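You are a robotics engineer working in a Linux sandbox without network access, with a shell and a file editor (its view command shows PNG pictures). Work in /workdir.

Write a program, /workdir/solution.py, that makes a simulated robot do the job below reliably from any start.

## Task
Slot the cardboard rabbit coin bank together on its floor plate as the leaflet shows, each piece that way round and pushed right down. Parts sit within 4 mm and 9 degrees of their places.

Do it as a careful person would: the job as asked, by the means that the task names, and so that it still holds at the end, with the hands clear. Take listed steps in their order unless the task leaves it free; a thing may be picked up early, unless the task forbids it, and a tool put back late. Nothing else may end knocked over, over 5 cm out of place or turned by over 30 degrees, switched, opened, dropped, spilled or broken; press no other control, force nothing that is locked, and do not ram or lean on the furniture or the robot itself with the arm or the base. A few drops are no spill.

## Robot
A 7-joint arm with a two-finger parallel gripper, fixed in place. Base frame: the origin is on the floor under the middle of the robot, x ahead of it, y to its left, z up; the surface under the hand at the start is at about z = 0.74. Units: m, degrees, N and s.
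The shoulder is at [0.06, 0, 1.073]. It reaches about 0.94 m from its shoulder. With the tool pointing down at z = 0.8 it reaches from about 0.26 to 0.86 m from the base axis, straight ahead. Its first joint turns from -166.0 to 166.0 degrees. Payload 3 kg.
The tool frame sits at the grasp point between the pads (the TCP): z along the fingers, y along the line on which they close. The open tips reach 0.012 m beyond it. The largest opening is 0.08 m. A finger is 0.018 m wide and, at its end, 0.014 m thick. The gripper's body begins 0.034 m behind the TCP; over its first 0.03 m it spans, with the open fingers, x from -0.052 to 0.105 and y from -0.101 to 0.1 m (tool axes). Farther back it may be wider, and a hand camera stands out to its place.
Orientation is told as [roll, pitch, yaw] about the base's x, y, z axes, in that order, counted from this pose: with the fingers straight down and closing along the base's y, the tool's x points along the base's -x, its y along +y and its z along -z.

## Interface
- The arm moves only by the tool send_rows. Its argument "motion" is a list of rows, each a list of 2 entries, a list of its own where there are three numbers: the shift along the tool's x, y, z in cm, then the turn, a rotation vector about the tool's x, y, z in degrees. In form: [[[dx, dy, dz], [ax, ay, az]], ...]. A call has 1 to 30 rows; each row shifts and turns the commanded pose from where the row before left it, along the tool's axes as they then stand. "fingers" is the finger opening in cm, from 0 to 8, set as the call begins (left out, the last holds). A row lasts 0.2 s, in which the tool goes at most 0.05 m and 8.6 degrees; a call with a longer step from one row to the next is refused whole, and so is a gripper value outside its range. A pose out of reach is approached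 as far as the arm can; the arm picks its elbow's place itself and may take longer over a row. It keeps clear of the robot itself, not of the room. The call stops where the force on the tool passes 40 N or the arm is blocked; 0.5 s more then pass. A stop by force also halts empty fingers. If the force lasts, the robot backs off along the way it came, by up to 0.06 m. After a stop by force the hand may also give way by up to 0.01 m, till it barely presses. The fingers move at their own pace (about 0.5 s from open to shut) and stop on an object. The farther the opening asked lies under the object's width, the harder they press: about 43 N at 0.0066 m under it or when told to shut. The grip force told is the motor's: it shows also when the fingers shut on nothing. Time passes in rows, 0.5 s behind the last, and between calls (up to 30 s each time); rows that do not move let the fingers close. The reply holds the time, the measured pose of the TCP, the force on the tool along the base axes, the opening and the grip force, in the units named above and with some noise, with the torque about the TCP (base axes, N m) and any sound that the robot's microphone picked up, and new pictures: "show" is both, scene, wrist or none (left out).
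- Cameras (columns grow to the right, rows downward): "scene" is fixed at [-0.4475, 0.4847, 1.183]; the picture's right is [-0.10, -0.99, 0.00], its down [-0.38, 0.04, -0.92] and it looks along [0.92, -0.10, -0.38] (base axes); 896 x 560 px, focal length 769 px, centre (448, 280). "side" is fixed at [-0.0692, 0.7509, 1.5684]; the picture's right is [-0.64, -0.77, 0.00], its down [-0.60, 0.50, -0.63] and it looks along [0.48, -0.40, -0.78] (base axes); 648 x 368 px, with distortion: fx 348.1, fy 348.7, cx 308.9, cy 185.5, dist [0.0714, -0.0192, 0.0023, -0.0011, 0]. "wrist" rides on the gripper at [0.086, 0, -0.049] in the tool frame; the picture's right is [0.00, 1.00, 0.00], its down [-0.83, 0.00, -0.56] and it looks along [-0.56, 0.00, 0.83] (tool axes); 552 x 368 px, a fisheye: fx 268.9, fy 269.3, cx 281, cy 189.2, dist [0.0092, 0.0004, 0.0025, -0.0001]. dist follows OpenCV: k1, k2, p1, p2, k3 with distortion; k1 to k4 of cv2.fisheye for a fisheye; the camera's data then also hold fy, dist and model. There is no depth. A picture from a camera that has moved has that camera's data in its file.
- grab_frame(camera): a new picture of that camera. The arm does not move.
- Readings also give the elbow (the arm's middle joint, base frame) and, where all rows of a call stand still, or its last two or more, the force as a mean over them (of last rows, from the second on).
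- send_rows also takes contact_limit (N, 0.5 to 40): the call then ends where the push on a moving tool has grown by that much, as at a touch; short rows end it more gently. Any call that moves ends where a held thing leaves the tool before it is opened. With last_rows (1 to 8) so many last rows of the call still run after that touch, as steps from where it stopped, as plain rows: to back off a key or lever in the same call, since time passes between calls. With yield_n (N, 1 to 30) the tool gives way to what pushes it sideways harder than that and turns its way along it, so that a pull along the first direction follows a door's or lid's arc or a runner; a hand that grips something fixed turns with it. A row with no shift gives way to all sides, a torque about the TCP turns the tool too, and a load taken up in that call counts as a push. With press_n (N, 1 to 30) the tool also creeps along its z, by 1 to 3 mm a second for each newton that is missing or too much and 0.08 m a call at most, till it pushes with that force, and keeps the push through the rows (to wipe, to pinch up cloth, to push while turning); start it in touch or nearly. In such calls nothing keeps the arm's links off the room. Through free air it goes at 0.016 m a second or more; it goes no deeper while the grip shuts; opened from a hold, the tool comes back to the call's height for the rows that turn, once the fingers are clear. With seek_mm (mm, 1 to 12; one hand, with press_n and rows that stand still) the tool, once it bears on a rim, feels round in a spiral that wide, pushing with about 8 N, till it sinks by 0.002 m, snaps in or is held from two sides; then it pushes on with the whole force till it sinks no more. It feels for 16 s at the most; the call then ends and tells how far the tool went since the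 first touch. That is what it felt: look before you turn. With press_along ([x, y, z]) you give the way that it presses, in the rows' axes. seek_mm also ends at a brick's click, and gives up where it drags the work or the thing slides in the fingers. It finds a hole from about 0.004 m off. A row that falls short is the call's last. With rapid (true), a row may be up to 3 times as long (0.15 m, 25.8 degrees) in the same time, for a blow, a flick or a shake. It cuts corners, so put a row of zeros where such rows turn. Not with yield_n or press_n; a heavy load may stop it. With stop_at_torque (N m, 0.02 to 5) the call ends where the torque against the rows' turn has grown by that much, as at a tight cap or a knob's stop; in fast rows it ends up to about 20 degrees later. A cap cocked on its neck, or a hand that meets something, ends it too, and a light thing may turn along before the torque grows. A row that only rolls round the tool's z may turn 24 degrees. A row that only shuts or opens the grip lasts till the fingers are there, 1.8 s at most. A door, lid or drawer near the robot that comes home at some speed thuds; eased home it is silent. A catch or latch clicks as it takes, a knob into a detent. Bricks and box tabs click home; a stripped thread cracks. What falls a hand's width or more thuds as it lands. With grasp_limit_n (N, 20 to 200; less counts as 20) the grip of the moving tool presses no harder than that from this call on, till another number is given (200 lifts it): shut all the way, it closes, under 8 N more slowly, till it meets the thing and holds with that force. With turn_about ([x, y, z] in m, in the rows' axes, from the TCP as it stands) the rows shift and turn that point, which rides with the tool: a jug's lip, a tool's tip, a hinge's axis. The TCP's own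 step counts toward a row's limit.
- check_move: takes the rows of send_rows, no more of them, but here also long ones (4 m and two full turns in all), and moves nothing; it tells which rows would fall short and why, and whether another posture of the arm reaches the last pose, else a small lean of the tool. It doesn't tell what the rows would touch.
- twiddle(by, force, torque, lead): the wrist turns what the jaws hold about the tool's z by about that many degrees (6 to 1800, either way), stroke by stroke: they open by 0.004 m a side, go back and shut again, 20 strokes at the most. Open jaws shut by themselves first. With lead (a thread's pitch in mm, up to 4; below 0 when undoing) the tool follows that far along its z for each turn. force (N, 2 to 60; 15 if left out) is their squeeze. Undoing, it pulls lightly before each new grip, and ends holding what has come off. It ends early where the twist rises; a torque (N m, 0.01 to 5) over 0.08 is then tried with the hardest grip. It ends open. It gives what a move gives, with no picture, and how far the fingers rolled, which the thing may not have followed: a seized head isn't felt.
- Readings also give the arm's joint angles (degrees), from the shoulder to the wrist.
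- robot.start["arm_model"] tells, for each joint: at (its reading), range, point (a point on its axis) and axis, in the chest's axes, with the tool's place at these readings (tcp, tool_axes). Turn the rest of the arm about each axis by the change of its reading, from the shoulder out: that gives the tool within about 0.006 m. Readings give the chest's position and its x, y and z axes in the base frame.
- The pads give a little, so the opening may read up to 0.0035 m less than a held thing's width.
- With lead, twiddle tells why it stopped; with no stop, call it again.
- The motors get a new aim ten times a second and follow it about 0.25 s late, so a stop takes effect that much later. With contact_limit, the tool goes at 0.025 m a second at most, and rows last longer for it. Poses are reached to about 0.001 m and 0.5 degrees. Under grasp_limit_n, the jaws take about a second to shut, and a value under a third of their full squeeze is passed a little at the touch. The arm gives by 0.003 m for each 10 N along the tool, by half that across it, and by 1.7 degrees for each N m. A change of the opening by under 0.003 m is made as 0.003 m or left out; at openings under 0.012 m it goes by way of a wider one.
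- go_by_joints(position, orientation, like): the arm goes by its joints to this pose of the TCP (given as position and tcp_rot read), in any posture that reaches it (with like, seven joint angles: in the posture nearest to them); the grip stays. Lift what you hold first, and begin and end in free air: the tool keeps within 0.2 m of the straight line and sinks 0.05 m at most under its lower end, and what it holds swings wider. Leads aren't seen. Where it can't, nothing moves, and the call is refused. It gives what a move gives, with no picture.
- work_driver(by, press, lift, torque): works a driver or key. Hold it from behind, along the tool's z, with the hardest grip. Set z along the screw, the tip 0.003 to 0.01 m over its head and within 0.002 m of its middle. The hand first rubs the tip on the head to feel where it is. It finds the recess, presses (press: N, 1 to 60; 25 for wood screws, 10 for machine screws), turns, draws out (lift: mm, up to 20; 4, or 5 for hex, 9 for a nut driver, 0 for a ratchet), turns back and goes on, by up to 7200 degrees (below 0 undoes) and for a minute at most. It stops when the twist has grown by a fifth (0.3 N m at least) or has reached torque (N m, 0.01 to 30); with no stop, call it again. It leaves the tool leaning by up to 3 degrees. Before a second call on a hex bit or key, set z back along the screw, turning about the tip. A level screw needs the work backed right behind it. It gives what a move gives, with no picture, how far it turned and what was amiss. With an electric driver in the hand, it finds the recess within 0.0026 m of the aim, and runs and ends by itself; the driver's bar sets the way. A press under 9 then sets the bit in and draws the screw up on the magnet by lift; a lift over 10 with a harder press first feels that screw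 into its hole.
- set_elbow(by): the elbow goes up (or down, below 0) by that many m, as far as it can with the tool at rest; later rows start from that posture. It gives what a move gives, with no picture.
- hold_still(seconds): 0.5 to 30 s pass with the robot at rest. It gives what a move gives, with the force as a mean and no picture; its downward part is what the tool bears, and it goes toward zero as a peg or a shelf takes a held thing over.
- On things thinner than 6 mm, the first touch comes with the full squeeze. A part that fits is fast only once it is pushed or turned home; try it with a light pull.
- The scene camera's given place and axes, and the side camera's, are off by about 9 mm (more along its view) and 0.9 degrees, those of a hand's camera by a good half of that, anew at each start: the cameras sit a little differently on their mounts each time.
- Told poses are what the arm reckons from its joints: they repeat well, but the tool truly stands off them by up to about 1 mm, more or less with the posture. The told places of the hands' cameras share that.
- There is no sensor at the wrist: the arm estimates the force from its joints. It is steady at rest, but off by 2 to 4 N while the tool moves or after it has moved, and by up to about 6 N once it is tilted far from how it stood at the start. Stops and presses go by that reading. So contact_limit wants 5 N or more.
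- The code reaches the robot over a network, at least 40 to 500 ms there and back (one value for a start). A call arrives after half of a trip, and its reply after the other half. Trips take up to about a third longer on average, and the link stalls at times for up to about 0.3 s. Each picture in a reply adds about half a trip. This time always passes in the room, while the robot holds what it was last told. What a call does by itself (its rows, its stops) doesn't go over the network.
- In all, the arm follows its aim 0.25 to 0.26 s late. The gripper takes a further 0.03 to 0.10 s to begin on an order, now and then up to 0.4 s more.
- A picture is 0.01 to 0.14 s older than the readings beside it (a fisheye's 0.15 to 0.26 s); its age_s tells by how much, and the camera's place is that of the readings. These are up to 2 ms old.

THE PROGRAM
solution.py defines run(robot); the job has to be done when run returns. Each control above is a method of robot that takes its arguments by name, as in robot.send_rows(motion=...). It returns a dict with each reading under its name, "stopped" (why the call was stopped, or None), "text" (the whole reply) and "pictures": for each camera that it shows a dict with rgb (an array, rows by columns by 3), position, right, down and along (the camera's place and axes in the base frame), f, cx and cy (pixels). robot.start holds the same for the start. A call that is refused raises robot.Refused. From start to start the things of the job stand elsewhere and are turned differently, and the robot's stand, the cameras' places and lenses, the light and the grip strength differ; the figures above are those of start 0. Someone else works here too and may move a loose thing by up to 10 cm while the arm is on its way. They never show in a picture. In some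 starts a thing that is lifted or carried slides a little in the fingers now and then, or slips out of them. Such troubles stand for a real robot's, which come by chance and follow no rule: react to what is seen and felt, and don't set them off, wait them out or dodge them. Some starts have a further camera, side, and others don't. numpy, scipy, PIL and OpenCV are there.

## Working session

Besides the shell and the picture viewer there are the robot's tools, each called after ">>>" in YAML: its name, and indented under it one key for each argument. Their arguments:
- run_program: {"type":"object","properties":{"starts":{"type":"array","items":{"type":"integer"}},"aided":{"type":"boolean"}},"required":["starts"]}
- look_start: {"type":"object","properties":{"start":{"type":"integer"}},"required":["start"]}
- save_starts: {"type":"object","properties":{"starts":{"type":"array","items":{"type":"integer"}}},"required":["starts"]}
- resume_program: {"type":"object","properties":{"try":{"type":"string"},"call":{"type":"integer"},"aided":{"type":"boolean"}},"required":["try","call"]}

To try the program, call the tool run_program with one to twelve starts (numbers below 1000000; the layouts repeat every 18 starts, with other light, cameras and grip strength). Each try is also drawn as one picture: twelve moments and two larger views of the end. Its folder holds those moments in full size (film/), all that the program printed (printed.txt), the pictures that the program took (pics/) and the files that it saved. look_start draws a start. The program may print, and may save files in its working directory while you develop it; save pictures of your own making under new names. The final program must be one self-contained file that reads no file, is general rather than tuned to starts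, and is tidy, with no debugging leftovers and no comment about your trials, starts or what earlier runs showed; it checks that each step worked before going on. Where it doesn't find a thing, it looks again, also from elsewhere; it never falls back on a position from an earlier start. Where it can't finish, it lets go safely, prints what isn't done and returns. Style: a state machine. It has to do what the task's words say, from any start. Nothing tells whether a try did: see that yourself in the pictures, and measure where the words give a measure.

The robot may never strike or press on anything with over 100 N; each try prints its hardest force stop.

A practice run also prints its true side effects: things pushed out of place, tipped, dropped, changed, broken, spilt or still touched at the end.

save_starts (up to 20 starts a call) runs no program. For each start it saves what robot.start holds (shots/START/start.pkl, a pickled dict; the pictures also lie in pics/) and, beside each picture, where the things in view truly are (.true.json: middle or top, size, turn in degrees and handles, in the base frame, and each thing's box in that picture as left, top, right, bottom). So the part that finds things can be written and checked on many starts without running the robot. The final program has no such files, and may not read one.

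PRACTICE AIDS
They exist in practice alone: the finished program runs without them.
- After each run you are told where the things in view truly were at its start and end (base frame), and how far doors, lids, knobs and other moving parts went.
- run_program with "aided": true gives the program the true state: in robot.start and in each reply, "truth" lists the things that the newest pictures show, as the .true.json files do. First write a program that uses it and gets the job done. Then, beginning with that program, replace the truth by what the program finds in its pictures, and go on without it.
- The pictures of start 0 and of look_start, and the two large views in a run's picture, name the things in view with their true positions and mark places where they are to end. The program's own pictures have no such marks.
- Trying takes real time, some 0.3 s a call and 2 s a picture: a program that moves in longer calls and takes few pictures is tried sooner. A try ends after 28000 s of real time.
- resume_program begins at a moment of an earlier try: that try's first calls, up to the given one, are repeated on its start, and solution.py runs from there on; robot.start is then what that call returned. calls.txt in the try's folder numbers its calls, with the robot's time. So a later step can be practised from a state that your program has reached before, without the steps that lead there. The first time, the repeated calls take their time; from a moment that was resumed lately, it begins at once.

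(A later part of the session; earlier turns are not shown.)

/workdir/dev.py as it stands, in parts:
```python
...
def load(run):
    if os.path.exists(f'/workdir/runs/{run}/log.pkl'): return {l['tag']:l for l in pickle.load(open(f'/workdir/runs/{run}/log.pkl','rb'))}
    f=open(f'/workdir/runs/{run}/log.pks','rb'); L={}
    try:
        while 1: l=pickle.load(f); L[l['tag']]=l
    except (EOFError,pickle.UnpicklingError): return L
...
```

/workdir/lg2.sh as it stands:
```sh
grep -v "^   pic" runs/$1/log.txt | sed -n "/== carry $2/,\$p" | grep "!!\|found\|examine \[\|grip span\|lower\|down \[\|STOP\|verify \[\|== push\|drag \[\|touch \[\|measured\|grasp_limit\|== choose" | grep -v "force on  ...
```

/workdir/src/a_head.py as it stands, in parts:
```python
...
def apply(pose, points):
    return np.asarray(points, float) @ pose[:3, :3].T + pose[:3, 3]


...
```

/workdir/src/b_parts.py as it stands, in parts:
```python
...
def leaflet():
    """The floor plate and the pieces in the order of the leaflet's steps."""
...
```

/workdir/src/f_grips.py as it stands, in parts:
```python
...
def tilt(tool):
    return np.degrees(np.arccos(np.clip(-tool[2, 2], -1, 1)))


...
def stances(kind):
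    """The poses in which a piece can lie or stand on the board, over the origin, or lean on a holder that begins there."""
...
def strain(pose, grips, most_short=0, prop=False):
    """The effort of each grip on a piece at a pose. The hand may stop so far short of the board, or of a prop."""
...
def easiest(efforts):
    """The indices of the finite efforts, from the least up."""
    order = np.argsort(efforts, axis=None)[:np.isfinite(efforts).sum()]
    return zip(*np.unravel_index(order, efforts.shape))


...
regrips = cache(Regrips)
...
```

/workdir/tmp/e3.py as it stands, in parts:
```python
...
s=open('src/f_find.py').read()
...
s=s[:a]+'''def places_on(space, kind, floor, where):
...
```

>>> run_program:
  starts: [406,407,408,409,410,411]
  aided: true

```text
start 406: the program ran to its end; ended at 1624 s after 332 calls; force stops 2, the hardest at 40 N; side effects: none; picture: runs/037_start406/film.png
truly, at the start (base frame, m): rabbit flank middle [0.376, 0.632, 0.789], turned -45.0 degrees; rabbit flank middle [0.274, 0.735, 0.789], turned -45.0 degrees; rabbit chest middle [0.634, 0.374, 0.804], turned -45.0 degrees; rabbit rump middle [0.733, 0.275, 0.797], turned -45.0 degrees; hind foot middle [0.221, 0.448, 0.763], turned -45.0 degrees; hind foot middle [0.15, 0.519, 0.763], turned -45.0 degrees; rabbit tail middle [0.277, 0.505, 0.771], turned -45.0 degrees; front paw middle [0.447, 0.222, 0.768], turned -45.0 degrees; front paw middle [0.511, 0.158, 0.768], turned -45.0 degrees; rabbit carrot middle [0.185, 0.597, 0.763], turned -45.0 degrees; rabbit muzzle middle [0.323, 0.572, 0.788], turned -45.0 degrees; rabbit face middle [0.235, 0.66, 0.783], turned -45.0 degrees; whisker piece middle [0.595, 0.187, 0.765], turned -45.0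 degrees; rabbit ear middle [0.578, 0.318, 0.793], turned -45.0 degrees; rabbit ear middle [0.638, 0.258, 0.793], turned -45.0 degrees; slotted rabbit back middle [0.507, 0.275, 0.759], turned -45.0 degrees
truly, at the end (base frame, m): rabbit flank middle [0.452, 0.461, 0.791], turned -48.0 degrees; rabbit flank middle [0.412, 0.425, 0.792], turned -47.0 degrees; rabbit chest middle [0.402, 0.476, 0.812], turned -138.0 degrees; rabbit rump middle [0.337, 0.342, 0.749], turned -165.0 degrees; hind foot middle [0.204, 0.45, 0.763], turned -45.0 degrees; hind foot middle [0.134, 0.521, 0.763], turned -45.0 degrees; rabbit tail middle [0.261, 0.506, 0.771], turned -45.0 degrees; front paw middle [0.429, 0.222, 0.768], turned -45.0 degrees; front paw middle [0.492, 0.158, 0.768], turned -45.0 degrees; rabbit carrot middle [0.169, 0.599, 0.763], turned -45.0 degrees; rabbit muzzle middle [0.307, 0.573, 0.788], turned -45.0 degrees; rabbit face middle [0.219, 0.662, 0.783], turned -45.0 degrees; whisker piece middle [0.577, 0.186, 0.765], turned -45.0 degrees; rabbit ear middle [0.56, 0.317, 0.793], turned -45.0 degrees; rabbit ear middle [0.619, 0.256, 0.793], turned -45.0 degrees; slotted rabbit back middle [0.46, 0.257, 0.757], turned -22.0 degrees
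stop drag drag drag drag drag drag drag drag drag drag drag drag drag drag drag drag drag drag drag GAVE UP
undone ['rump']
drawn 0.0 probes 0 t 1624.0

start 407: the program ran to its end; ended at 1602 s after 475 calls; force stops 0; side effects: none; picture: runs/037_start407/film.png
truly, at the start (base frame, m): rabbit flank middle [0.412, 0.738, 0.789], turned -45.0 degrees; rabbit flank middle [0.309, 0.841, 0.789], turned -45.0 degrees; rabbit chest middle [0.67, 0.48, 0.804], turned -45.0 degrees; rabbit rump middle [0.769, 0.381, 0.797], turned -45.0 degrees; hind foot middle [0.256, 0.554, 0.763], turned -45.0 degrees; hind foot middle [0.185, 0.625, 0.763], turned -45.0 degrees; rabbit tail middle [0.313, 0.611, 0.771], turned -45.0 degrees; front paw middle [0.482, 0.328, 0.768], turned -45.0 degrees; front paw middle [0.546, 0.264, 0.768], turned -45.0 degrees; rabbit carrot middle [0.221, 0.703, 0.763], turned -45.0 degrees; rabbit muzzle middle [0.358, 0.678, 0.788], turned -45.0 degrees; rabbit face middle [0.27, 0.767, 0.783], turned -45.0 degrees; whisker piece middle [0.631, 0.293, 0.765], turned -45.0 degrees; rabbit ear middle [0.613, 0.424, 0.793], turned -45.0 degrees; rabbit ear middle [0.673, 0.364, 0.793], turned -45.0 degrees; slotted rabbit back middle [0.542, 0.381, 0.759], turned -45.0 degrees
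truly, at the end (base frame, m): rabbit flank middle [0.505, 0.568, 0.788], turned -45.0 degrees; rabbit flank middle [0.467, 0.53, 0.788], turned -45.0 degrees; rabbit chest middle [0.455, 0.581, 0.81], turned -135.0 degrees; rabbit rump middle [0.508, 0.526, 0.803], turned -135.0 degrees; hind foot middle [0.48, 0.628, 0.769], turned -44.0 degrees; hind foot middle [0.407, 0.555, 0.769], turned -46.0 degrees; rabbit tail middle [0.52, 0.515, 0.83], turned -45.0 degrees; front paw middle [0.47, 0.617, 0.802], turned -45.0 degrees; front paw middle [0.418, 0.565, 0.802], turned -45.0 degrees; rabbit carrot middle [0.436, 0.597, 0.812], turned 45.0 degrees; rabbit muzzle middle [0.441, 0.595, 0.849], turned -45.0 degrees; rabbit face middle [0.444, 0.592, 0.87], turned -132.0 degrees; whisker piece middle [0.426, 0.61, 0.853], turned -136.0 degrees; rabbit ear middle [0.458, 0.6, 0.915], turned -41.0 degrees; rabbit ear middle [0.436, 0.577, 0.915], turned -45.0 degrees; slotted rabbit back middle [0.482, 0.553, 0.823], turned 135.0 degrees
| tail 12/18 . not in the fin aside aside aside | far foot 14/20 . | near foot 12/20 . aside aside aside | far paw 10/19 . aside
undone []
drawn 0.5 probes 0 t 1602.2

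start 408: the program ran to its end; ended at 2213 s after 647 calls; force stops 1, the hardest at 40 N; side effects: none; picture: runs/037_start408/film.png
truly, at the start (base frame, m): rabbit flank middle [0.412, 0.597, 0.789], turned -45.0 degrees; rabbit flank middle [0.309, 0.699, 0.789], turned -45.0 degrees; rabbit chest middle [0.67, 0.339, 0.804], turned -45.0 degrees; rabbit rump middle [0.769, 0.24, 0.797], turned -45.0 degrees; hind foot middle [0.256, 0.413, 0.763], turned -45.0 degrees; hind foot middle [0.185, 0.484, 0.763], turned -45.0 degrees; rabbit tail middle [0.313, 0.469, 0.771], turned -45.0 degrees; front paw middle [0.482, 0.187, 0.768], turned -45.0 degrees; front paw middle [0.546, 0.123, 0.768], turned -45.0 degrees; rabbit carrot middle [0.221, 0.561, 0.763], turned -45.0 degrees; rabbit muzzle middle [0.358, 0.537, 0.788], turned -45.0 degrees; rabbit face middle [0.27, 0.625, 0.783], turned -45.0 degrees; whisker piece middle [0.631, 0.151, 0.765], turned -45.0 degrees; rabbit ear middle [0.613, 0.282, 0.793], turned -45.0 degrees; rabbit ear middle [0.673, 0.222, 0.793], turned -45.0 degrees; slotted rabbit back middle [0.542, 0.24, 0.759], turned -45.0 degrees
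truly, at the end (base frame, m): rabbit flank middle [0.505, 0.428, 0.788], turned -45.0 degrees; rabbit flank middle [0.467, 0.39, 0.788], turned -45.0 degrees; rabbit chest middle [0.455, 0.441, 0.81], turned -135.0 degrees; rabbit rump middle [0.509, 0.386, 0.803], turned -135.0 degrees; hind foot middle [0.481, 0.488, 0.769], turned -46.0 degrees; hind foot middle [0.408, 0.416, 0.769], turned -50.0 degrees; rabbit tail middle [0.52, 0.375, 0.829], turned -45.0 degrees; front paw middle [0.47, 0.477, 0.802], turned -45.0 degrees; front paw middle [0.418, 0.425, 0.802], turned -45.0 degrees; rabbit carrot middle [0.333, 0.359, 0.755], turned -36.0 degrees; rabbit muzzle middle [0.442, 0.455, 0.849], turned -46.0 degrees; rabbit face middle [0.444, 0.451, 0.87], turned -133.0 degrees; whisker piece middle [0.427, 0.47, 0.854], turned -137.0 degrees; rabbit ear middle [0.458, 0.458, 0.916], turned -45.0 degrees; rabbit ear middle [0.436, 0.435, 0.915], turned -44.0 degrees; slotted rabbit back middle [0.482, 0.413, 0.823], turned 135.0 degrees
| back 8/30 . | far foot 8/20 . | near foot 5/20 . | carrot 13/25 . aside not in the fin aside stop aside stop aside stop not in the fin aside aside stop aside not in the fin aside aside stop aside not in the fin aside stop not in the fin aside aside not in the fin GAVE UP
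undone []
drawn 0.0 probes 0 t 2213.3

start 409: the program ran to its end; ended at 3284 s after 736 calls; force stops 2, the hardest at 40 N; side effects: none; picture: runs/037_start409/film.png
truly, at the start (base frame, m): rabbit flank middle [0.376, 0.632, 0.789], turned -45.0 degrees; rabbit flank middle [0.274, 0.735, 0.789], turned -45.0 degrees; rabbit chest middle [0.634, 0.374, 0.804], turned -45.0 degrees; rabbit rump middle [0.733, 0.275, 0.797], turned -45.0 degrees; hind foot middle [0.221, 0.448, 0.763], turned -45.0 degrees; hind foot middle [0.15, 0.519, 0.763], turned -45.0 degrees; rabbit tail middle [0.277, 0.505, 0.771], turned -45.0 degrees; front paw middle [0.447, 0.222, 0.768], turned -45.0 degrees; front paw middle [0.511, 0.158, 0.768], turned -45.0 degrees; rabbit carrot middle [0.185, 0.597, 0.763], turned -45.0 degrees; rabbit muzzle middle [0.323, 0.572, 0.788], turned -45.0 degrees; rabbit face middle [0.235, 0.66, 0.783], turned -45.0 degrees; whisker piece middle [0.595, 0.187, 0.765], turned -45.0 degrees; rabbit ear middle [0.578, 0.318, 0.793], turned -45.0 degrees; rabbit ear middle [0.638, 0.258, 0.793], turned -45.0 degrees; slotted rabbit back middle [0.507, 0.275, 0.759], turned -45.0 degrees
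truly, at the end (base frame, m): rabbit flank middle [0.464, 0.461, 0.788], turned -45.0 degrees; rabbit flank middle [0.426, 0.422, 0.788], turned -45.0 degrees; rabbit chest middle [0.413, 0.472, 0.81], turned -134.0 degrees; rabbit rump middle [0.468, 0.419, 0.803], turned -134.0 degrees; hind foot middle [0.438, 0.52, 0.769], turned -44.0 degrees; hind foot middle [0.182, -0.014, 0.048], turned 136.0 degrees; rabbit tail middle [0.479, 0.407, 0.829], turned -44.0 degrees; front paw middle [0.428, 0.509, 0.802], turned -44.0 degrees; front paw middle [0.376, 0.456, 0.802], turned -44.0 degrees; rabbit carrot middle [0.232, 0.595, 0.749], turned -40.0 degrees; rabbit muzzle middle [0.4, 0.486, 0.849], turned -44.0 degrees; rabbit face middle [0.403, 0.482, 0.87], turned -132.0 degrees; whisker piece middle [0.418, 0.447, 0.825], turned 178.0 degrees; rabbit ear middle [0.417, 0.49, 0.916], turned -42.0 degrees; rabbit ear middle [0.395, 0.466, 0.915], turned -44.0 degrees; slotted rabbit back middle [0.441, 0.445, 0.773], turned 135.0 degrees
| far foot 13/20 . not seen in it aside | near foot 6/20 . aside stop GAVE UP | carrot 10/25 . drag drag drag drag drag drag drag drag drag drag drag drag drag drag drag drag drag drag drag GAVE UP | whiskers 18/25 . GAVE UP
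undone []
drawn 0.0 probes 0 t 3283.4

start 410: the program ran to its end; ended at 1549 s after 405 calls; force stops 0; side effects: none; picture: runs/037_start410/film.png
truly, at the start (base frame, m): rabbit flank middle [0.447, 0.632, 0.789], turned -45.0 degrees; rabbit flank middle [0.344, 0.735, 0.789], turned -45.0 degrees; rabbit chest middle [0.705, 0.374, 0.804], turned -45.0 degrees; rabbit rump middle [0.804, 0.275, 0.797], turned -45.0 degrees; hind foot middle [0.291, 0.448, 0.763], turned -45.0 degrees; hind foot middle [0.221, 0.519, 0.763], turned -45.0 degrees; rabbit tail middle [0.348, 0.505, 0.771], turned -45.0 degrees; front paw middle [0.518, 0.222, 0.768], turned -45.0 degrees; front paw middle [0.581, 0.158, 0.768], turned -45.0 degrees; rabbit carrot middle [0.256, 0.597, 0.763], turned -45.0 degrees; rabbit muzzle middle [0.394, 0.572, 0.788], turned -45.0 degrees; rabbit face middle [0.305, 0.66, 0.783], turned -45.0 degrees; whisker piece middle [0.666, 0.187, 0.765], turned -45.0 degrees; rabbit ear middle [0.648, 0.318, 0.793], turned -45.0 degrees; rabbit ear middle [0.708, 0.258, 0.793], turned -45.0 degrees; slotted rabbit back middle [0.578, 0.275, 0.759], turned -45.0 degrees
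truly, at the end (base frame, m): rabbit flank middle [0.542, 0.463, 0.788], turned -45.0 degrees; rabbit flank middle [0.504, 0.425, 0.788], turned -45.0 degrees; rabbit chest middle [0.491, 0.475, 0.81], turned -135.0 degrees; rabbit rump middle [0.546, 0.421, 0.803], turned -135.0 degrees; hind foot middle [0.517, 0.523, 0.769], turned -46.0 degrees; hind foot middle [0.444, 0.449, 0.769], turned -46.0 degrees; rabbit tail middle [0.557, 0.41, 0.829], turned -45.0 degrees; front paw middle [0.507, 0.512, 0.802], turned -45.0 degrees; front paw middle [0.454, 0.46, 0.802], turned -45.0 degrees; rabbit carrot middle [0.473, 0.492, 0.812], turned 45.0 degrees; rabbit muzzle middle [0.478, 0.49, 0.849], turned -48.0 degrees; rabbit face middle [0.481, 0.486, 0.87], turned -137.0 degrees; whisker piece middle [0.464, 0.506, 0.854], turned -138.0 degrees; rabbit ear middle [0.496, 0.492, 0.915], turned -47.0 degrees; rabbit ear middle [0.472, 0.471, 0.915], turned -45.0 degrees; slotted rabbit back middle [0.519, 0.448, 0.823], turned -45.0 degrees
| back 19/30 . aside | far foot 5/20 . aside aside | near foot 7/20 . | far ear 6/18 .
undone []
drawn 0.0 probes 0 t 1548.8

start 411: the program ran to its end; ended at 1782 s after 516 calls; force stops 1, the hardest at 40 N; side effects: none; picture: runs/037_start411/film.png
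truly, at the start (base frame, m): rabbit flank middle [0.482, 0.667, 0.789], turned -45.0 degrees; rabbit flank middle [0.38, 0.77, 0.789], turned -45.0 degrees; rabbit chest middle [0.74, 0.409, 0.804], turned -45.0 degrees; rabbit rump middle [0.839, 0.31, 0.797], turned -45.0 degrees; hind foot middle [0.327, 0.484, 0.763], turned -45.0 degrees; hind foot middle [0.256, 0.554, 0.763], turned -45.0 degrees; rabbit tail middle [0.383, 0.54, 0.771], turned -45.0 degrees; front paw middle [0.553, 0.257, 0.768], turned -45.0 degrees; front paw middle [0.617, 0.194, 0.768], turned -45.0 degrees; rabbit carrot middle [0.291, 0.632, 0.763], turned -45.0 degrees; rabbit muzzle middle [0.429, 0.608, 0.788], turned -45.0 degrees; rabbit face middle [0.341, 0.696, 0.783], turned -45.0 degrees; whisker piece middle [0.701, 0.222, 0.765], turned -45.0 degrees; rabbit ear middle [0.684, 0.353, 0.793], turned -45.0 degrees; rabbit ear middle [0.744, 0.293, 0.793], turned -45.0 degrees; slotted rabbit back middle [0.613, 0.31, 0.759], turned -45.0 degrees
truly, at the end (base frame, m): rabbit flank middle [0.576, 0.497, 0.788], turned -45.0 degrees; rabbit flank middle [0.538, 0.459, 0.788], turned -45.0 degrees; rabbit chest middle [0.526, 0.509, 0.81], turned -135.0 degrees; rabbit rump middle [0.58, 0.455, 0.803], turned -135.0 degrees; hind foot middle [0.552, 0.556, 0.769], turned -43.0 degrees; hind foot middle [0.479, 0.483, 0.769], turned -44.0 degrees; rabbit tail middle [0.591, 0.444, 0.83], turned -45.0 degrees; front paw middle [0.541, 0.546, 0.802], turned -45.0 degrees; front paw middle [0.489, 0.494, 0.802], turned -45.0 degrees; rabbit carrot middle [0.508, 0.526, 0.812], turned 45.0 degrees; rabbit muzzle middle [0.512, 0.523, 0.849], turned -45.0 degrees; rabbit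 face middle [0.515, 0.52, 0.87], turned 47.0 degrees; whisker piece middle [0.497, 0.538, 0.853], turned -135.0 degrees; rabbit ear middle [0.529, 0.529, 0.915], turned -44.0 degrees; rabbit ear middle [0.507, 0.505, 0.915], turned -46.0 degrees; slotted rabbit back middle [0.553, 0.482, 0.823], turned 135.0 degrees
| tail 9/18 . aside | far foot 10/20 . aside | near foot 11/20 . aside aside not in the fin aside aside aside | face 12/25 . not in the fin aside aside
undone []
drawn -0.0 probes 0 t 1782.4
```

```bash
cd /workdir && grep -v "^   pic" runs/037_start406/log.txt | sed -n '/== inspect rump/,$p' | head -60 | cut -c1-330
```

```text
== inspect rump
   call 14 {'show': 'wrist', 'fingers': 1.55} t 226.1 F [-0.4, -1.2, -1.0] w 0.0154 0.1 j [36.2, 31.2, -17.5, 106.5, 24.0, 35.1, -41.9]  
   inspect [ 0.1  0.2 -0.1 -0.1 -0.1 -0. ] 0.73
== plan rump
== grasp rump
   grip span 4.0 tool [325.2  80.   82.7  -0.   -0.1   0.1] aside None
   call 17 {'show': 'wrist', 'fingers': 1.55} t 230.8 F [-0.5, 0.8, -2.1] w 0.0154 0.0 j [25.2, 45.3, -3.8, 81.8, 3.1, 53.0, -114.5]  
   call 7 {'contact_limit': 10} t 233.2 F [1.1, 0.8, 0.4] w 0.0154 0.0 j [24.7, 48.8, -3.3, 81.0, 3.0, 50.3, -114.4]  
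   call 1 {'fingers': 0, 'grasp_limit_n': 200} t 234.4 F [1.1, 0.8, 0.5] w 0.0035 42.8 j [24.8, 48.7, -3.3, 81.1, 3.0, 50.3, -114.4]  
   call 3 {'show': 'wrist'} t 235.8 F [1.0, 0.8, 0.6] w 0.0035 42.6 j [24.8, 48.7, -3.3, 81.1, 3.0, 50.3, -114.4]  
== carry rump
   call 24 {'show': 'wrist'} t 240.6 F [-0.6, 0.6, 0.0] w 0.0 30.3 j [52.9, 13.2, -8.7, 115.8, 2.1, 50.7, -5.1] STOP stopped in row 19: the held thing left the tool; the commanded pose is now the measured one ['heard: thud']
!! stopped in row 19: the held thing left the tool; the commanded pose is now the measured one
== recover rump
   call 1 {'fingers': 1.5} t 242.0 F [-0.4, 0.7, -0.8] w 0.015 0.0 j [52.9, 13.2, -8.7, 115.9, 2.1, 50.7, -5.1]  
   call 5 {} t 243.8 F [0.1, 0.7, -2.3] w 0.015 0.0 j [52.8, 10.6, -8.5, 113.9, 1.5, 55.2, -4.6]  
   call 8 {'show': 'wrist'} t 246.2 F [-1.5, 0.0, -1.1] w 0.015 0.1 j [54.5, -14.9, -3.8, 142.2, -1.5, 52.7, 6.9]  
== miss rump
== search rump
   call 16 {'show': 'wrist', 'fingers': 8} t 251.0 F [-1.4, -0.8, -1.4] w 0.0801 0.0 j [50.1, 10.0, -1.1, 112.3, 1.7, 57.4, 92.7]  
   call 11 {'show': 'wrist', 'fingers': 8} t 254.2 F [-1.6, 0.3, -1.2] w 0.0801 0.2 j [45.1, 3.7, 1.8, 120.4, 0.3, 56.8, 31.7]  
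   call 11 {'show': 'wrist', 'fingers': 8} t 257.5 F [-0.4, -0.7, -1.4] w 0.0801 0.0 j [40.0, 3.6, 2.1, 120.6, -0.7, 56.8, -32.3]  
   call 12 {'show': 'wrist', 'fingers': 8} t 260.9 F [-0.2, -0.9, -1.9] w 0.0801 0.1 j [40.1, 10.4, 0.0, 111.8, -1.6, 57.5, -94.1]  
   call 11 {'show': 'wrist', 'fingers': 8} t 264.1 F [-0.8, -0.3, 0.1] w 0.0801 0.0 j [35.6, 16.8, 7.7, 103.0, -3.6, 59.4, -150.2]  
   found 0.64 share 0.50 [69.7 -3.1 49.5] n [-88.  -1. -48.]
   found 0.55 share 0.42 [67.4 -2.6 48.6] n [-85.  -3. -53.]
== examine rump
   call 13 {'show': 'wrist'} t 280.4 F [0.2, 2.2, -0.4] w 0.0801 0.1 j [33.7, 22.7, 0.8, 115.6, 15.6, 44.8, -112.2]  
   call 7 {'show': 'wrist'} t 282.8 F [0.0, -1.0, -1.2] w 0.0801 0.0 j [31.1, 28.7, 5.1, 104.6, 8.3, 54.2, -134.5]  
   call 11 {'show': 'wrist'} t 286.1 F [0.4, 1.4, -0.7] w 0.0801 0.0 j [37.5, 16.5, -1.9, 127.0, 21.0, 33.7, -86.7]  
   examine [0.3 1.9 0.2 3.7 0.  0.7] 0.45
== examine rump
   call 7 {'show': 'wrist'} t 288.8 F [0.1, -0.2, 0.3] w 0.0801 0.0 j [34.8, 22.6, 0.0, 115.7, 15.8, 45.1, -111.4]  
   call 8 {'show': 'wrist'} t 291.4 F [0.8, 0.5, -0.6] w 0.0801 0.1 j [32.1, 29.0, 4.3, 104.4, 8.3, 54.2, -134.3]  
   call 11 {'show': 'wrist'} t 294.6 F [0.5, 0.2, 0.3] w 0.0801 0.1 j [39.0, 16.5, -3.1, 127.1, 21.8, 33.4, -87.2]  
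   examine [-0.1  2.2 -0.4  2.7  1.3 -0. ] 0.49
== plan rump
== drag rump
   drag [  28.  -104.3    0.     0.     0.     0. ] 25.0
   call 14 {'show': 'wrist', 'fingers': 0} t 316.6 F [-0.8, 1.5, -1.2] w 0.0 33.6 j [59.2, 22.0, -10.0, 122.8, -37.0, 37.2, -69.7]  
   call 17 {'contact_limit': 6} t 318.9 F [0.8, -0.4, -1.7] w 0.0 32.9 j [58.4, 24.6, -10.3, 122.4, -38.0, 34.2, -68.8] STOP stopped in row 6: the force on the tool changed by as much as was asked; the commanded pose now lies on the row's line, as far along as the tool got 
   touch [ -0.8  -0.7 -19.    0.2   0.1   0.1] 0.0
   call 28 {'contact_limit': 14} t 325.3 F [1.1, 1.6, -1.0] w 0.0 33.1 j [58.0, 12.1, -14.2, 142.3, -49.5, 27.8, -60.9]  
   call 5 {} t 327.1 F [-1.4, 1.6, -2.6] w 0.0 32.7 j [58.8, 5.9, -11.9, 143.7, -45.2, 33.1, -64.1]  
== miss rump
== search rump
   call 30 {'fingers': 8} t 334.2 F [0.6, 0.7, -0.7] w 0.0798 0.0 j [57.3, 3.6, -13.2, 140.3, 3.3, 36.7, 86.2]  
   call 1 {'show': 'wrist', 'fingers': 8} t 335.2 F [0.6, 0.8, -0.8] w 0.0798 0.0 j [57.3, 3.6, -13.2, 140.3, 3.3, 36.7, 86.1]  
   call 11 {'show': 'wrist', 'fingers': 8} t 338.4 F [-0.3, 1.8, -0.3] w 0.0798 0.2 j [53.7, -2.2, -12.5, 147.9, -0.2, 34.9, 26.6]  
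   call 12 {'show': 'wrist', 'fingers': 8} t 341.8 F [0.3, 0.5, -1.1] w 0.0798 0.0 j [50.3, -1.3, -15.3, 146.3, -1.8, 35.9, -38.5]  
   call 11 {'show': 'wrist', 'fingers': 8} t 345.0 F [-0.7, -0.1, 0.6] w 0.0798 0.1 j [46.6, 5.1, -13.2, 138.7, 0.1, 35.7, -101.8]  
   call 11 {'show': 'wrist', 'fingers': 8} t 348.3 F [1.0, 0.4, -0.3] w 0.0798 0.1 j [46.3, 10.2, -9.6, 131.7, 2.3, 37.3, -159.8]  
   found 0.85 share 0.60 [72.2 -1.8 47.3] n [-84.  -4. -54.]
== examine rump
   call 12 {'show': 'wrist'} t 363.6 F [-0.4, 1.1, -0.2] w 0.0798 0.0 j [46.3, 23.6, -12.6, 114.9, 22.6, 46.3, -117.1]  
   call 7 {'show': 'wrist'} t 366.1 F [-1.0, 0.4, -0.7] w 0.0798 0.1 j [44.3, 29.6, -9.7, 103.9, 16.4, 55.3, -139.7]  
   call 11 {'show': 'wrist'} t 369.3 F [0.0, 1.4, -1.0] w 0.0798 0.1 j [52.3, 17.8, -16.9, 126.0, 28.1, 35.7, -91.4]  
   examine [ 0.4  2.1  0.6  3.2 -0.2 -1. ] 0.47
== plan rump
== drag rump
```

View /workdir/runs/037_start406/film.png

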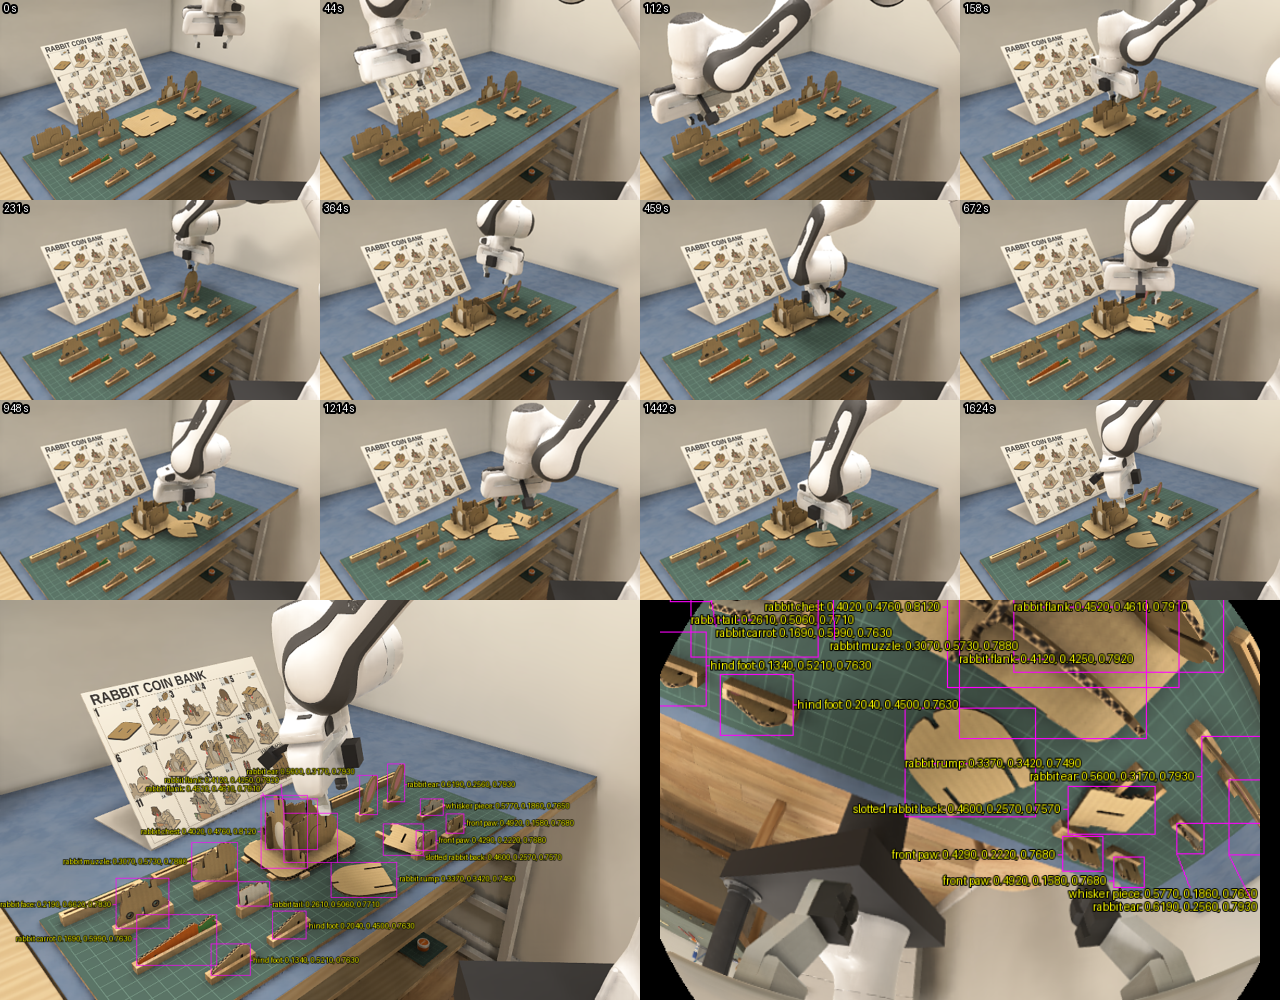

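```bash
cd /workdir && export OMP_NUM_THREADS=1 && cat > t_st.py <<'E'
from dev import *
import sys
nm=lambda s:'flat' if abs(s[2,1])>.9 else '%d%s'%(np.degrees(np.arctan2(s[2,0],s[2,2])),'p' if abs(s[2,1])>.1 else '')
for i in eval(sys.argv[1]):
    p=leaflet()[i]; k=p.kind; R=regrips(p)
    print(p.name,'; '.join('%s h%.0f e%.0f'%(nm(s),apply(s,k.centre)[2],R.effort[n]) for n,s in enumerate(R.stances) if n))
    flat=R.stances[1]; t=strain(flat,R.grips)+R.flaws; tot=t[None]+R.leavings+R.effort[:,None]
    print('     ',[('seat' if n==0 else nm(R.stances[n]),round(R.grips[i].span),round(tilt(flat@R.grips[i].pose)),round(tot[n,i])) for n,i in islice(((n,i) for n,i in easiest(tot) if n not in (1,2)),8)])
E
python t_st.py "(1,3,4,5,11,12,13)"; sh lg2.sh 037_start408 carrot 30; sh lg2.sh 037_start409 "near foot" 12; sh lg2.sh 037_start409 "carrot" 12
```

```text
far flank flat h2 e127; flat h2 e127; 89 h55 e5; 0 h39 e0; -115 h57 e91; -168 h42 e78; -180 h42 e76
      [('89', 66, 50, 127), ('89', 66, 50, 130), ('89', 66, 50, 133), ('89', 66, 25, 135), ('89', 66, 25, 135), ('89', 74, 50, 135), ('89', 66, 25, 135), ('89', 66, 25, 135)]
chest flat h2 e124; flat h2 e124; 124 h50 e102; 0 h40 e0; -124 h50 e103; -180 h70 e170
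      [('0', 62, 50, 124), ('0', 28, 50, 127), ('0', 28, 50, 129), ('0', 28, 50, 131), ('0', 28, 50, 132), ('0', 28, 25, 133), ('0', 28, 25, 133), ('0', 28, 50, 134)]
rump flat h2 einf; flat h2 einf; 89 h43 e72; 0 h45 e0; -89 h43 e72; -157 h51 e141; -169 h51 e142; -180 h51 e144; 169 h51 e142; 157 h51 e141
      []
back flat h2 e0; flat h2 einf
      [('seat', 58, 0, 0)]
carrot flat h2 e196; flat h2 e196; -94 h54 e80; 171 h12 e153; 171p h12 e230; 171p h12 e230; 4 h12 e2; 4p h12 e2; 4p h12 e2; -84 h54 e73
      [('-84', 28, 25, 196), ('-84', 27, 25, 197), ('-84', 24, 50, 201), ('-94', 27, 25, 203), ('-94', 28, 25, 203), ('-84', 24, 25, 204), ('-94', 24, 50, 208), ('-94', 24, 25, 211)]
muzzle flat h2 e122; flat h2 e122; 38 h33 e4; -72 h35 e90; -122 h39 e137
      [('38', 69, 50, 122), ('38', 63, 50, 139), ('38', 67, 50, 145), ('seat', 63, 50, 175), ('seat', 54, 50, 176), ('-72', 51, 50, 210), ('-72', 54, 50, 212), ('-72', 51, 25, 213)]
face flat h2 e117; flat h2 e117; 109 h34 e87; -3 h32 e0; -109 h34 e80; -180 h35 e149
      [('-3', 63, 50, 117), ('-3', 63, 50, 119), ('-3', 63, 25, 120), ('-3', 63, 25, 122), ('-3', 52, 50, 123), ('-3', 52, 50, 125), ('-3', 52, 25, 126), ('-3', 52, 25, 128)]
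 call 25 {'show': 'wrist'} t 715 F [-2.1, 1.4, 3] w 0 18 STOP . !! .
  1.58 0.64 [-163 -33 3] n [ -7 9 -99] ex 0.85 G 10 tool [-214 -66 15 4 2 24] aside [ 2 -142 2 -69 -69 69] w 0.0096 18 down
  1.89 0.60 [ 3 -143 2] n [ -0 1 -100] ex 0.81 G 27 tool [ 3 -122 15 21 19 -97] aside [ 48 -135 58 44 76 -48] w 0 4 w 0 15 !! not in the fingers
  1.85 0.58 [ -6 -140 2] n [ -0 1 -100] ex 0 G 24 tool [ -6 -133 15 18 20 -86] aside [ 48 -140 58 -48 84 45] w 0.0186 18.0
 call 30 {} t 924 F [-2.2, 1.1, 0] w 0 0 STOP stopped in row 2: the held thing left the tool
  1.88 0.62 [ -10 -126 2] n [ -0 1 -100] ex 0.81 G 27 tool [ -10 -104 15 20 19 -92] aside [ 48 -135 58 44 76 -48] w 0.0267 18.1
 call 30 {} t 987 F [0.1, -0.8, 1] w 0.0109 0 STOP stopped in row 3: the held thing left the tool
  1.81 0.59 [ -11 -125 2] n [ -0 1 -100] ex 0 G 24 tool [ -11 -118 15 19 20 -88] aside [ -1 -140 58 -48 84 45] w 0 17 w 0 18 w 0.022 17.6
 call 30 {} t 1055 F [-0.8, 2.5, -0] w 0 0 STOP stopped in row 2: the held thing left the tool
  1.83 0.59 [ -8 -125 2] n [ -0 1 -100] ex 0.79 G 27 tool [ -9 -104 15 21 18 -97] aside [ 48 -135 58 44 76 -48] w 0.0034 0 w 0 18 !! not in the fingers
  1.87 0.61 [ -14 -126 2] n [ -0 0 -100] ex 0.82 G 25 tool [ -16 -120 13 -0 0 -91] aside [ 2 -142 2 -69 -69 69] w 0.0245 18 down
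  1.86 0.59 [ -1 -143 2] n [ -0 1 -100] ex 0 G 24 tool [ -0 -135 15 18 20 -85] aside [ -1 -140 58 -48 84 45] w 0 12 w 0.018 17.1
 call 30 {} t 1244 F [-0.5, 1.5, -0] w 0 17 STOP stopped in row 3: the held thing left the tool
  1.85 0.61 [ -9 -125 2] n [ -0 0 -100] ex 0.77 G 13 tool [ 0 -170 13 -0 0 -74] aside [ 2 -142 2 -69 -69 69] w 0.013 20 down
  1.88 0.61 [ -2 -143 2] n [ -0 0 -100] ex 0.78 G 27 tool [ -1 -122 15 20 19 -93] aside [ 48 -135 58 44 76 -48] w 0.0174 12 !! not in the fingers
 call 5 {} t 1370 F [-1.4, 0.8, 0] w 0 18 STOP stopped in row 2: the held thing left the tool
  1.88 0.61 [ -9 -142 2] n [ -0 0 -100] ex 0.77 G 24 tool [ -6 -94 13 -0 0 -73] aside [ 2 -142 2 -69 -69 69] w 0.0242 18 down
  1.86 0.59 [ -1 -143 2] n [ -0 0 -100] ex 0.81 G 24 tool [ -0 -135 15 18 20 -86 ] aside [ -1 -140 58 -48 84 45] w 0.0208 17.4
 call 30 {} t 1485 F [-3.4, 0.7, 1] w 0 12 STOP stopped in row 2: the held thing left the tool
  1.84 0.57 [ 1 -135 2] n [ -0 1 -100] ex 0 G 21 tool [ 0 -147 13 -0 0 -89] aside [ 2 -142 2 -69 -69 69] w 0.0201 18 down
  1.89 0.61 [ -0 -143 2] n [ -0 1 -100] ex 0 G 27 tool [ -0 -122 15 20 19 -93] aside [ 48 -135 58 44 76 -48] w 0.0015 0 w 0 17 !! not in the fingers
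  1.90 0.61 [ -8 -142 2] n [ -0 1 -100] ex 0.77 G 24 tool [ -7 -135 15 17 21 -81] aside [ -1 -140 58 -48 84 45] w 0.0177 16.8
 call 30 {} t 1672 F [-2.4, 1.6, 0] w 0.0028 0 STOP stopped in row 2: the held thing left the tool
  1.84 0.61 [ -10 -125 3] n [ -9 -0 -100] ex 0.89 G 10 tool [ -3 -182 14 -5 3 -92] aside [ 2 -142 2 -69 -69 69] w 0 17 !! not in the fingers
  1.89 0.66 [ -12 -125 2] n [ -0 1 -100] ex 0.79 G 27 tool [ -11 -104 16 20 19 -93] aside [ 48 -135 58 44 76 -48] w 0 10 w 0 5 w 0.0267 18 down
  2.05 0.77 [ 49 -137 60 ] n [87 49 -0] ex 0.78 G 4 tool [ 49 -137 54 -19 -32 -58] aside [ 0 -135 58 72 72 -67] w 0.0037 23 down
  1.66 0.73 [ 0 -135 60] n [100 0 0] ex 0.88 G 27 tool [ 13 -136 39 -93 13 -147 ] aside [ -2 -142 2 69 69 69] w 0 0 !! not in the fingers
  1.67 0.56 [ -67 -138 8] n [ 12 -11 99] ex 0.64
== choose carrot

 call 20 {'show': 'wrist'} t 649 F [-0.6, -0.4, 0] w 0 28 STOP . !! .
  1.53 0.82 [-260 -144 10] n [ 3 -65 -76] ex 0.67 G 59 tool [-259 -141 21 -12 13 88 ] aside [ -13 -140 7 -0 -127 127] w 0.0587 18.4
 call 10 {'show': 'wrist'} t 716 F [-0.7, -0.2, 0] w 0.0439 0 STOP stopped in row 9: the held thing left the tool
  -0.12 0.38 [-256 -153 8] n [ -3 -66 -75] ex 0.27
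  0.44 0.34 [-45 -24 23] n [-89 1 -45] ex 0.3
  0.94 0.34 [231 157 26 ] n [25 96 12] ex 0.27
  -0.16 0.34 [-56 -54 30] n [13 99 3] ex 0.11 ex 0.13 ex 0.28
== choose near foot

 call 25 {'show': 'wrist'} t 1287 F [-2.9, 1.4, -0] w 0 26 STOP . !! .
  1.45 0.61 [-233 -45 10] n [ -9 -5 -99] ex 0.63
 drag [-108 0 0 0 0 0] 0.0
 touch [ 0 -0 0 0 -0 -0] 0.0
  1.57 0.59 [-261 -47 2] n [ 0 0 -100] ex 0.67
 drag [-34 9 0 0 0 0 ] 0.0
 touch [ 0 -0 0 0 -0 -0 ] 0.0
  1.62 0.62 [-280 -41 4] n [ -4 14 -99] ex 0.88
 drag [-54 -93 0 0 0 0 ] 42.0
 touch [-3 0 -1 0 0 -0] 0.0
  1.59 0.74 [-289 -56 3] n [ 2 -16 -99] ex 0.78
 drag [-4 17 0 0 0 0 ] 0.0
```

```bash
cd /workdir && export OMP_NUM_THREADS=1 && cat > t_tr.py <<'E'
from dev import *
import sys
L=load(sys.argv[1]); last=None
for t,l in L.items():
    if not l.get('truth') or 'E' not in l: continue
    v=l['pose']; q=[x for x in l['truth'] if sys.argv[2] in x['name']]
    if not q: continue
    c=np.array([x['centre'] for x in q])
    if last is None or c.shape==last.shape and abs(c-last).max()>.004: print(t,l['time'],[(x['centre'],x['yaw'],x['tilt']) for x in q]); last=c
E
python t_tr.py 037_start409 back;  grep -v "^   pic" runs/037_start409/log.txt | sed -n '/== carry back/,/== choose/p' | cut -c1-250
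```

```text
-1 calibrate0 3.1 [([0.507, 0.275, 0.759], -45.0, 0)]
4 carry0 285.7 [([0.446, 0.449, 0.882], 135.0, 20)]
4 verify0 301.6 [([0.446, 0.448, 0.823], 135.0, 0)]
6 carry0 432.3 [([0.454, 0.457, 0.779], 135.0, 52)]
6 verify0 449.9 [([0.448, 0.45, 0.78], 135.0, 54)]
6 carry1 601.3 [([0.445, 0.447, 0.776], 135.0, 41)]
10 search15 1508.1 [([0.44, 0.446, 0.773], 136.0, 34)]
== carry back
   call 30 {} t 283.3 F [0.2, 0.5, -0.7] w 0.057 17.8 j [42.0, 17.2, 0.7, 121.9, 29.1, 40.2, -100.2]  
   call 7 {'show': 'wrist'} t 285.7 F [-0.7, -0.1, 0.8] w 0.057 17.7 j [42.0, 23.0, 1.0, 117.1, 29.2, 44.2, -113.9]  
   measured [-0.  -0.5  0.3] share 0.61 at [ 24.   0. 136.] 
== insert back
   call 19 {'contact_limit': 14} t 290.8 F [-0.4, 0.9, 0.4] w 0.057 18.3 j [56.8, 27.9, -9.7, 118.2, 8.4, 34.6, -93.7]  
   call 3 {'contact_limit': 8} t 292.4 F [-0.7, 1.3, 5.6] w 0.057 17.9 j [56.6, 28.3, -9.4, 118.3, 8.5, 33.7, -93.9]  
   lower [ 0.3 -1.2 -0.5  0.4 -0.2 -0.1] 0.51
== release back
   call 1 {} t 293.5 F [0.1, 1.4, 0.7] w 0.057 17.9 j [56.6, 28.1, -9.4, 118.3, 8.4, 34.3, -93.8]  
   call 1 {'fingers': 8.0} t 294.9 F [0.1, 1.4, 0.1] w 0.08 0.0 j [56.6, 28.1, -9.5, 118.2, 8.3, 34.3, -93.7]  
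   call 6 {} t 297.1 F [0.2, 1.3, -1.4] w 0.08 0.0 j [56.8, 22.8, -9.9, 118.6, 6.4, 39.2, -92.4]  
== verify back
   call 17 {'show': 'wrist'} t 301.6 F [-0.4, 1.5, -0.8] w 0.08 0.1 j [73.0, 7.0, -22.9, 138.1, 3.7, 24.0, 2.1]  
   call 7 {'show': 'wrist'} t 304.2 F [-1.2, 1.0, -0.5] w 0.08 0.1 j [63.4, 8.1, -16.8, 135.5, 17.1, 27.2, -42.5]  
   verify [-0.  -0.8 -0.9  2.8 -0.1 -0.3] 0.92
   verify [-0.  -0.8 -0.9  2.8 -0.1 -0.3] 0.92
   verify [-0.2 -2.8  0.9  3.7  0.1  0. ] 0.81
   verify [-0.1 -7.5  0.5 -0.3 -1.9  3.7] 0.24
== choose back
```

```bash
cd /workdir && export OMP_NUM_THREADS=1 && grep -v "^   pic" runs/037_start409/log.txt | sed -n '/== carry far foot/,/== choose/p' | sed 's/ j \[[^]]*\]//' | grep -v "'fingers': 8}" | cut -c1-200 | head -60; python t_tr.py 037_start409 "hind foot" | head -5
```

```text
== carry far foot
   call 20 {'show': 'wrist'} t 371.1 F [0.1, 0.3, 0.5] w 0.0 28.0 STOP . 
!! .
== recover far foot
   call 1 {'fingers': 1.5} t 372.5 F [0.0, 0.2, 0.5] w 0.015 0.1  
   call 5 {} t 374.4 F [-0.7, 0.3, -0.7] w 0.015 0.0  
   call 17 {'show': 'wrist'} t 378.8 F [0.0, 1.1, -0.4] w 0.015 0.0  
== miss far foot
== search far foot
   found 0.97 share 0.64 [-54.4  52.5  25.9] n [  1. 100.  -2.]
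   found 0.96 share 0.62 [-54.4  52.5  26.9] n [   1. -100.   -1.]
   found 0.77 share 0.46 [-48.1  52.5  25.8] n [  1. 100.  -1.]
   found 0.74 share 0.40 [-43.2  52.1  24.7] n [   1. -100.   -5.]
== examine far foot
   call 20 {'show': 'wrist'} t 410.1 F [0.2, -0.1, -0.2] w 0.0798 0.0  
   call 7 {'show': 'wrist'} t 412.7 F [-1.0, 2.8, 0.2] w 0.0798 0.0  
   call 11 {'show': 'wrist'} t 416.1 F [-0.7, -0.9, -0.4] w 0.0798 0.1  
   examine [-0.7 -0.4  1.5  1.9 -3.5 -0. ] 0.78
== plan far foot
== grasp far foot
   grip span 4.0 tool [-60.2  52.1  38.8   0.5 -34.8  -0.3] aside None
   call 29 {'show': 'wrist', 'fingers': 1.55} t 423.3 F [0.3, 1.1, 0.3] w 0.0152 0.0  
   call 4 {'contact_limit': 10} t 425.3 F [-0.5, 1.5, 0.3] w 0.0152 0.1  
   call 1 {'fingers': 0, 'grasp_limit_n': 200} t 426.4 F [-0.2, 1.2, 0.7] w 0.003 36.8  
   call 3 {'show': 'wrist'} t 427.9 F [-0.1, 1.1, 0.6] w 0.003 37.3  
== carry far foot
   call 16 {'show': 'wrist'} t 432.3 F [0.0, -0.3, 1.4] w 0.003 36.7  
   alike [ 0. -0. -0.  0.  0. -0.] 0.97
== insert far foot
   call 30 {'contact_limit': 8} t 439.6 F [0.9, 0.8, 2.4] w 0.003 36.8 STOP stopped in row 30: the force on the tool changed by as much as was asked; the commanded pose now lies on the row's line, as 
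   lower [ 3.1 -0.5 -5.5 -0.1  0.1 -0.2] 6.33
== release far foot
   call 1 {} t 440.7 F [2.3, 0.8, 2.8] w 0.003 37.2  
   call 1 {'fingers': 0.85} t 442.1 F [0.8, 0.4, 1.0] w 0.0083 0.0  
   call 6 {} t 444.2 F [0.3, 0.6, -0.6] w 0.0083 0.1  
== verify far foot
   call 23 {'show': 'wrist'} t 449.9 F [0.1, 1.3, -1.2] w 0.0083 0.0  
   call 8 {'show': 'wrist'} t 452.6 F [-0.9, 1.9, -1.9] w 0.0083 0.1  
   verify [-0.   0.2  0.2  0.   0.7 -6.4] 0.42
   verify [-0.   0.2  0.2  0.   0.7 -6.4] 0.42
   verify [ 0.2  0.3  4.2  0.4 -0.1 -1.6] 0.47
   verify [ 0.3 -0.1  7.9  0.6 -0.5  3. ] 0.81
!! not seen in its place
== recover far foot
   call 1 {'fingers': 1.5} t 454.4 F [-1.0, 1.9, -1.6] w 0.0152 0.1  
   call 5 {} t 456.3 F [0.2, 1.1, -1.5] w 0.0152 0.1  
   call 7 {'show': 'wrist'} t 458.7 F [-0.1, 1.6, 0.2] w 0.0152 0.1  
== miss far foot
== search far foot
   found 1.05 share 0.61 [-53.1  50.6  28.8] n [  1. 100.   1.]
   found 1.04 share 0.59 [-53.4  50.4  30.7] n [  1. 100.   0.]
   found 0.89 share 0.40 [-47.4  50.3  27.5] n [  -1. -100.    1.]
   found 0.86 share 0.47 [-48.4  50.3  27.9] n [  2. 100.  -1.]
== examine far foot
   call 20 {'show': 'wrist'} t 488.7 F [-0.1, -0.3, -0.2] w 0.0798 0.0  
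   call 7 {'show': 'wrist'} t 491.2 F [-1.2, 1.9, -1.0] w 0.0798 0.1  
   call 19 {'show': 'wrist'} t 496.2 F [-0.8, 1.0, 0.0] w 0.0798 0.0  
   examine [-0.4 -0.3  2.5  1.5 -3.8  0.2] 0.77
== plan far foot
== grasp far foot
-1 calibrate0 3.1 [([0.221, 0.448, 0.763], -45.0, 0), ([0.15, 0.519, 0.763], -45.0, 0)]
6 recover0 378.8 [([0.444, 0.525, 0.774], -45.0, 11), ([0.15, 0.519, 0.763], -45.0, 0)]
6 carry0 432.3 [([0.445, 0.523, 0.827], -45.0, 1), ([0.15, 0.519, 0.763], -45.0, 0)]
6 verify0 449.9 [([0.444, 0.522, 0.778], -46.0, 5), ([0.15, 0.519, 0.763], -45.0, 0)]
6 stand_aside0 520.0 [([0.346, 0.348, 0.796], 45.0, 1), ([0.15, 0.519, 0.763], -45.0, 0)]
```

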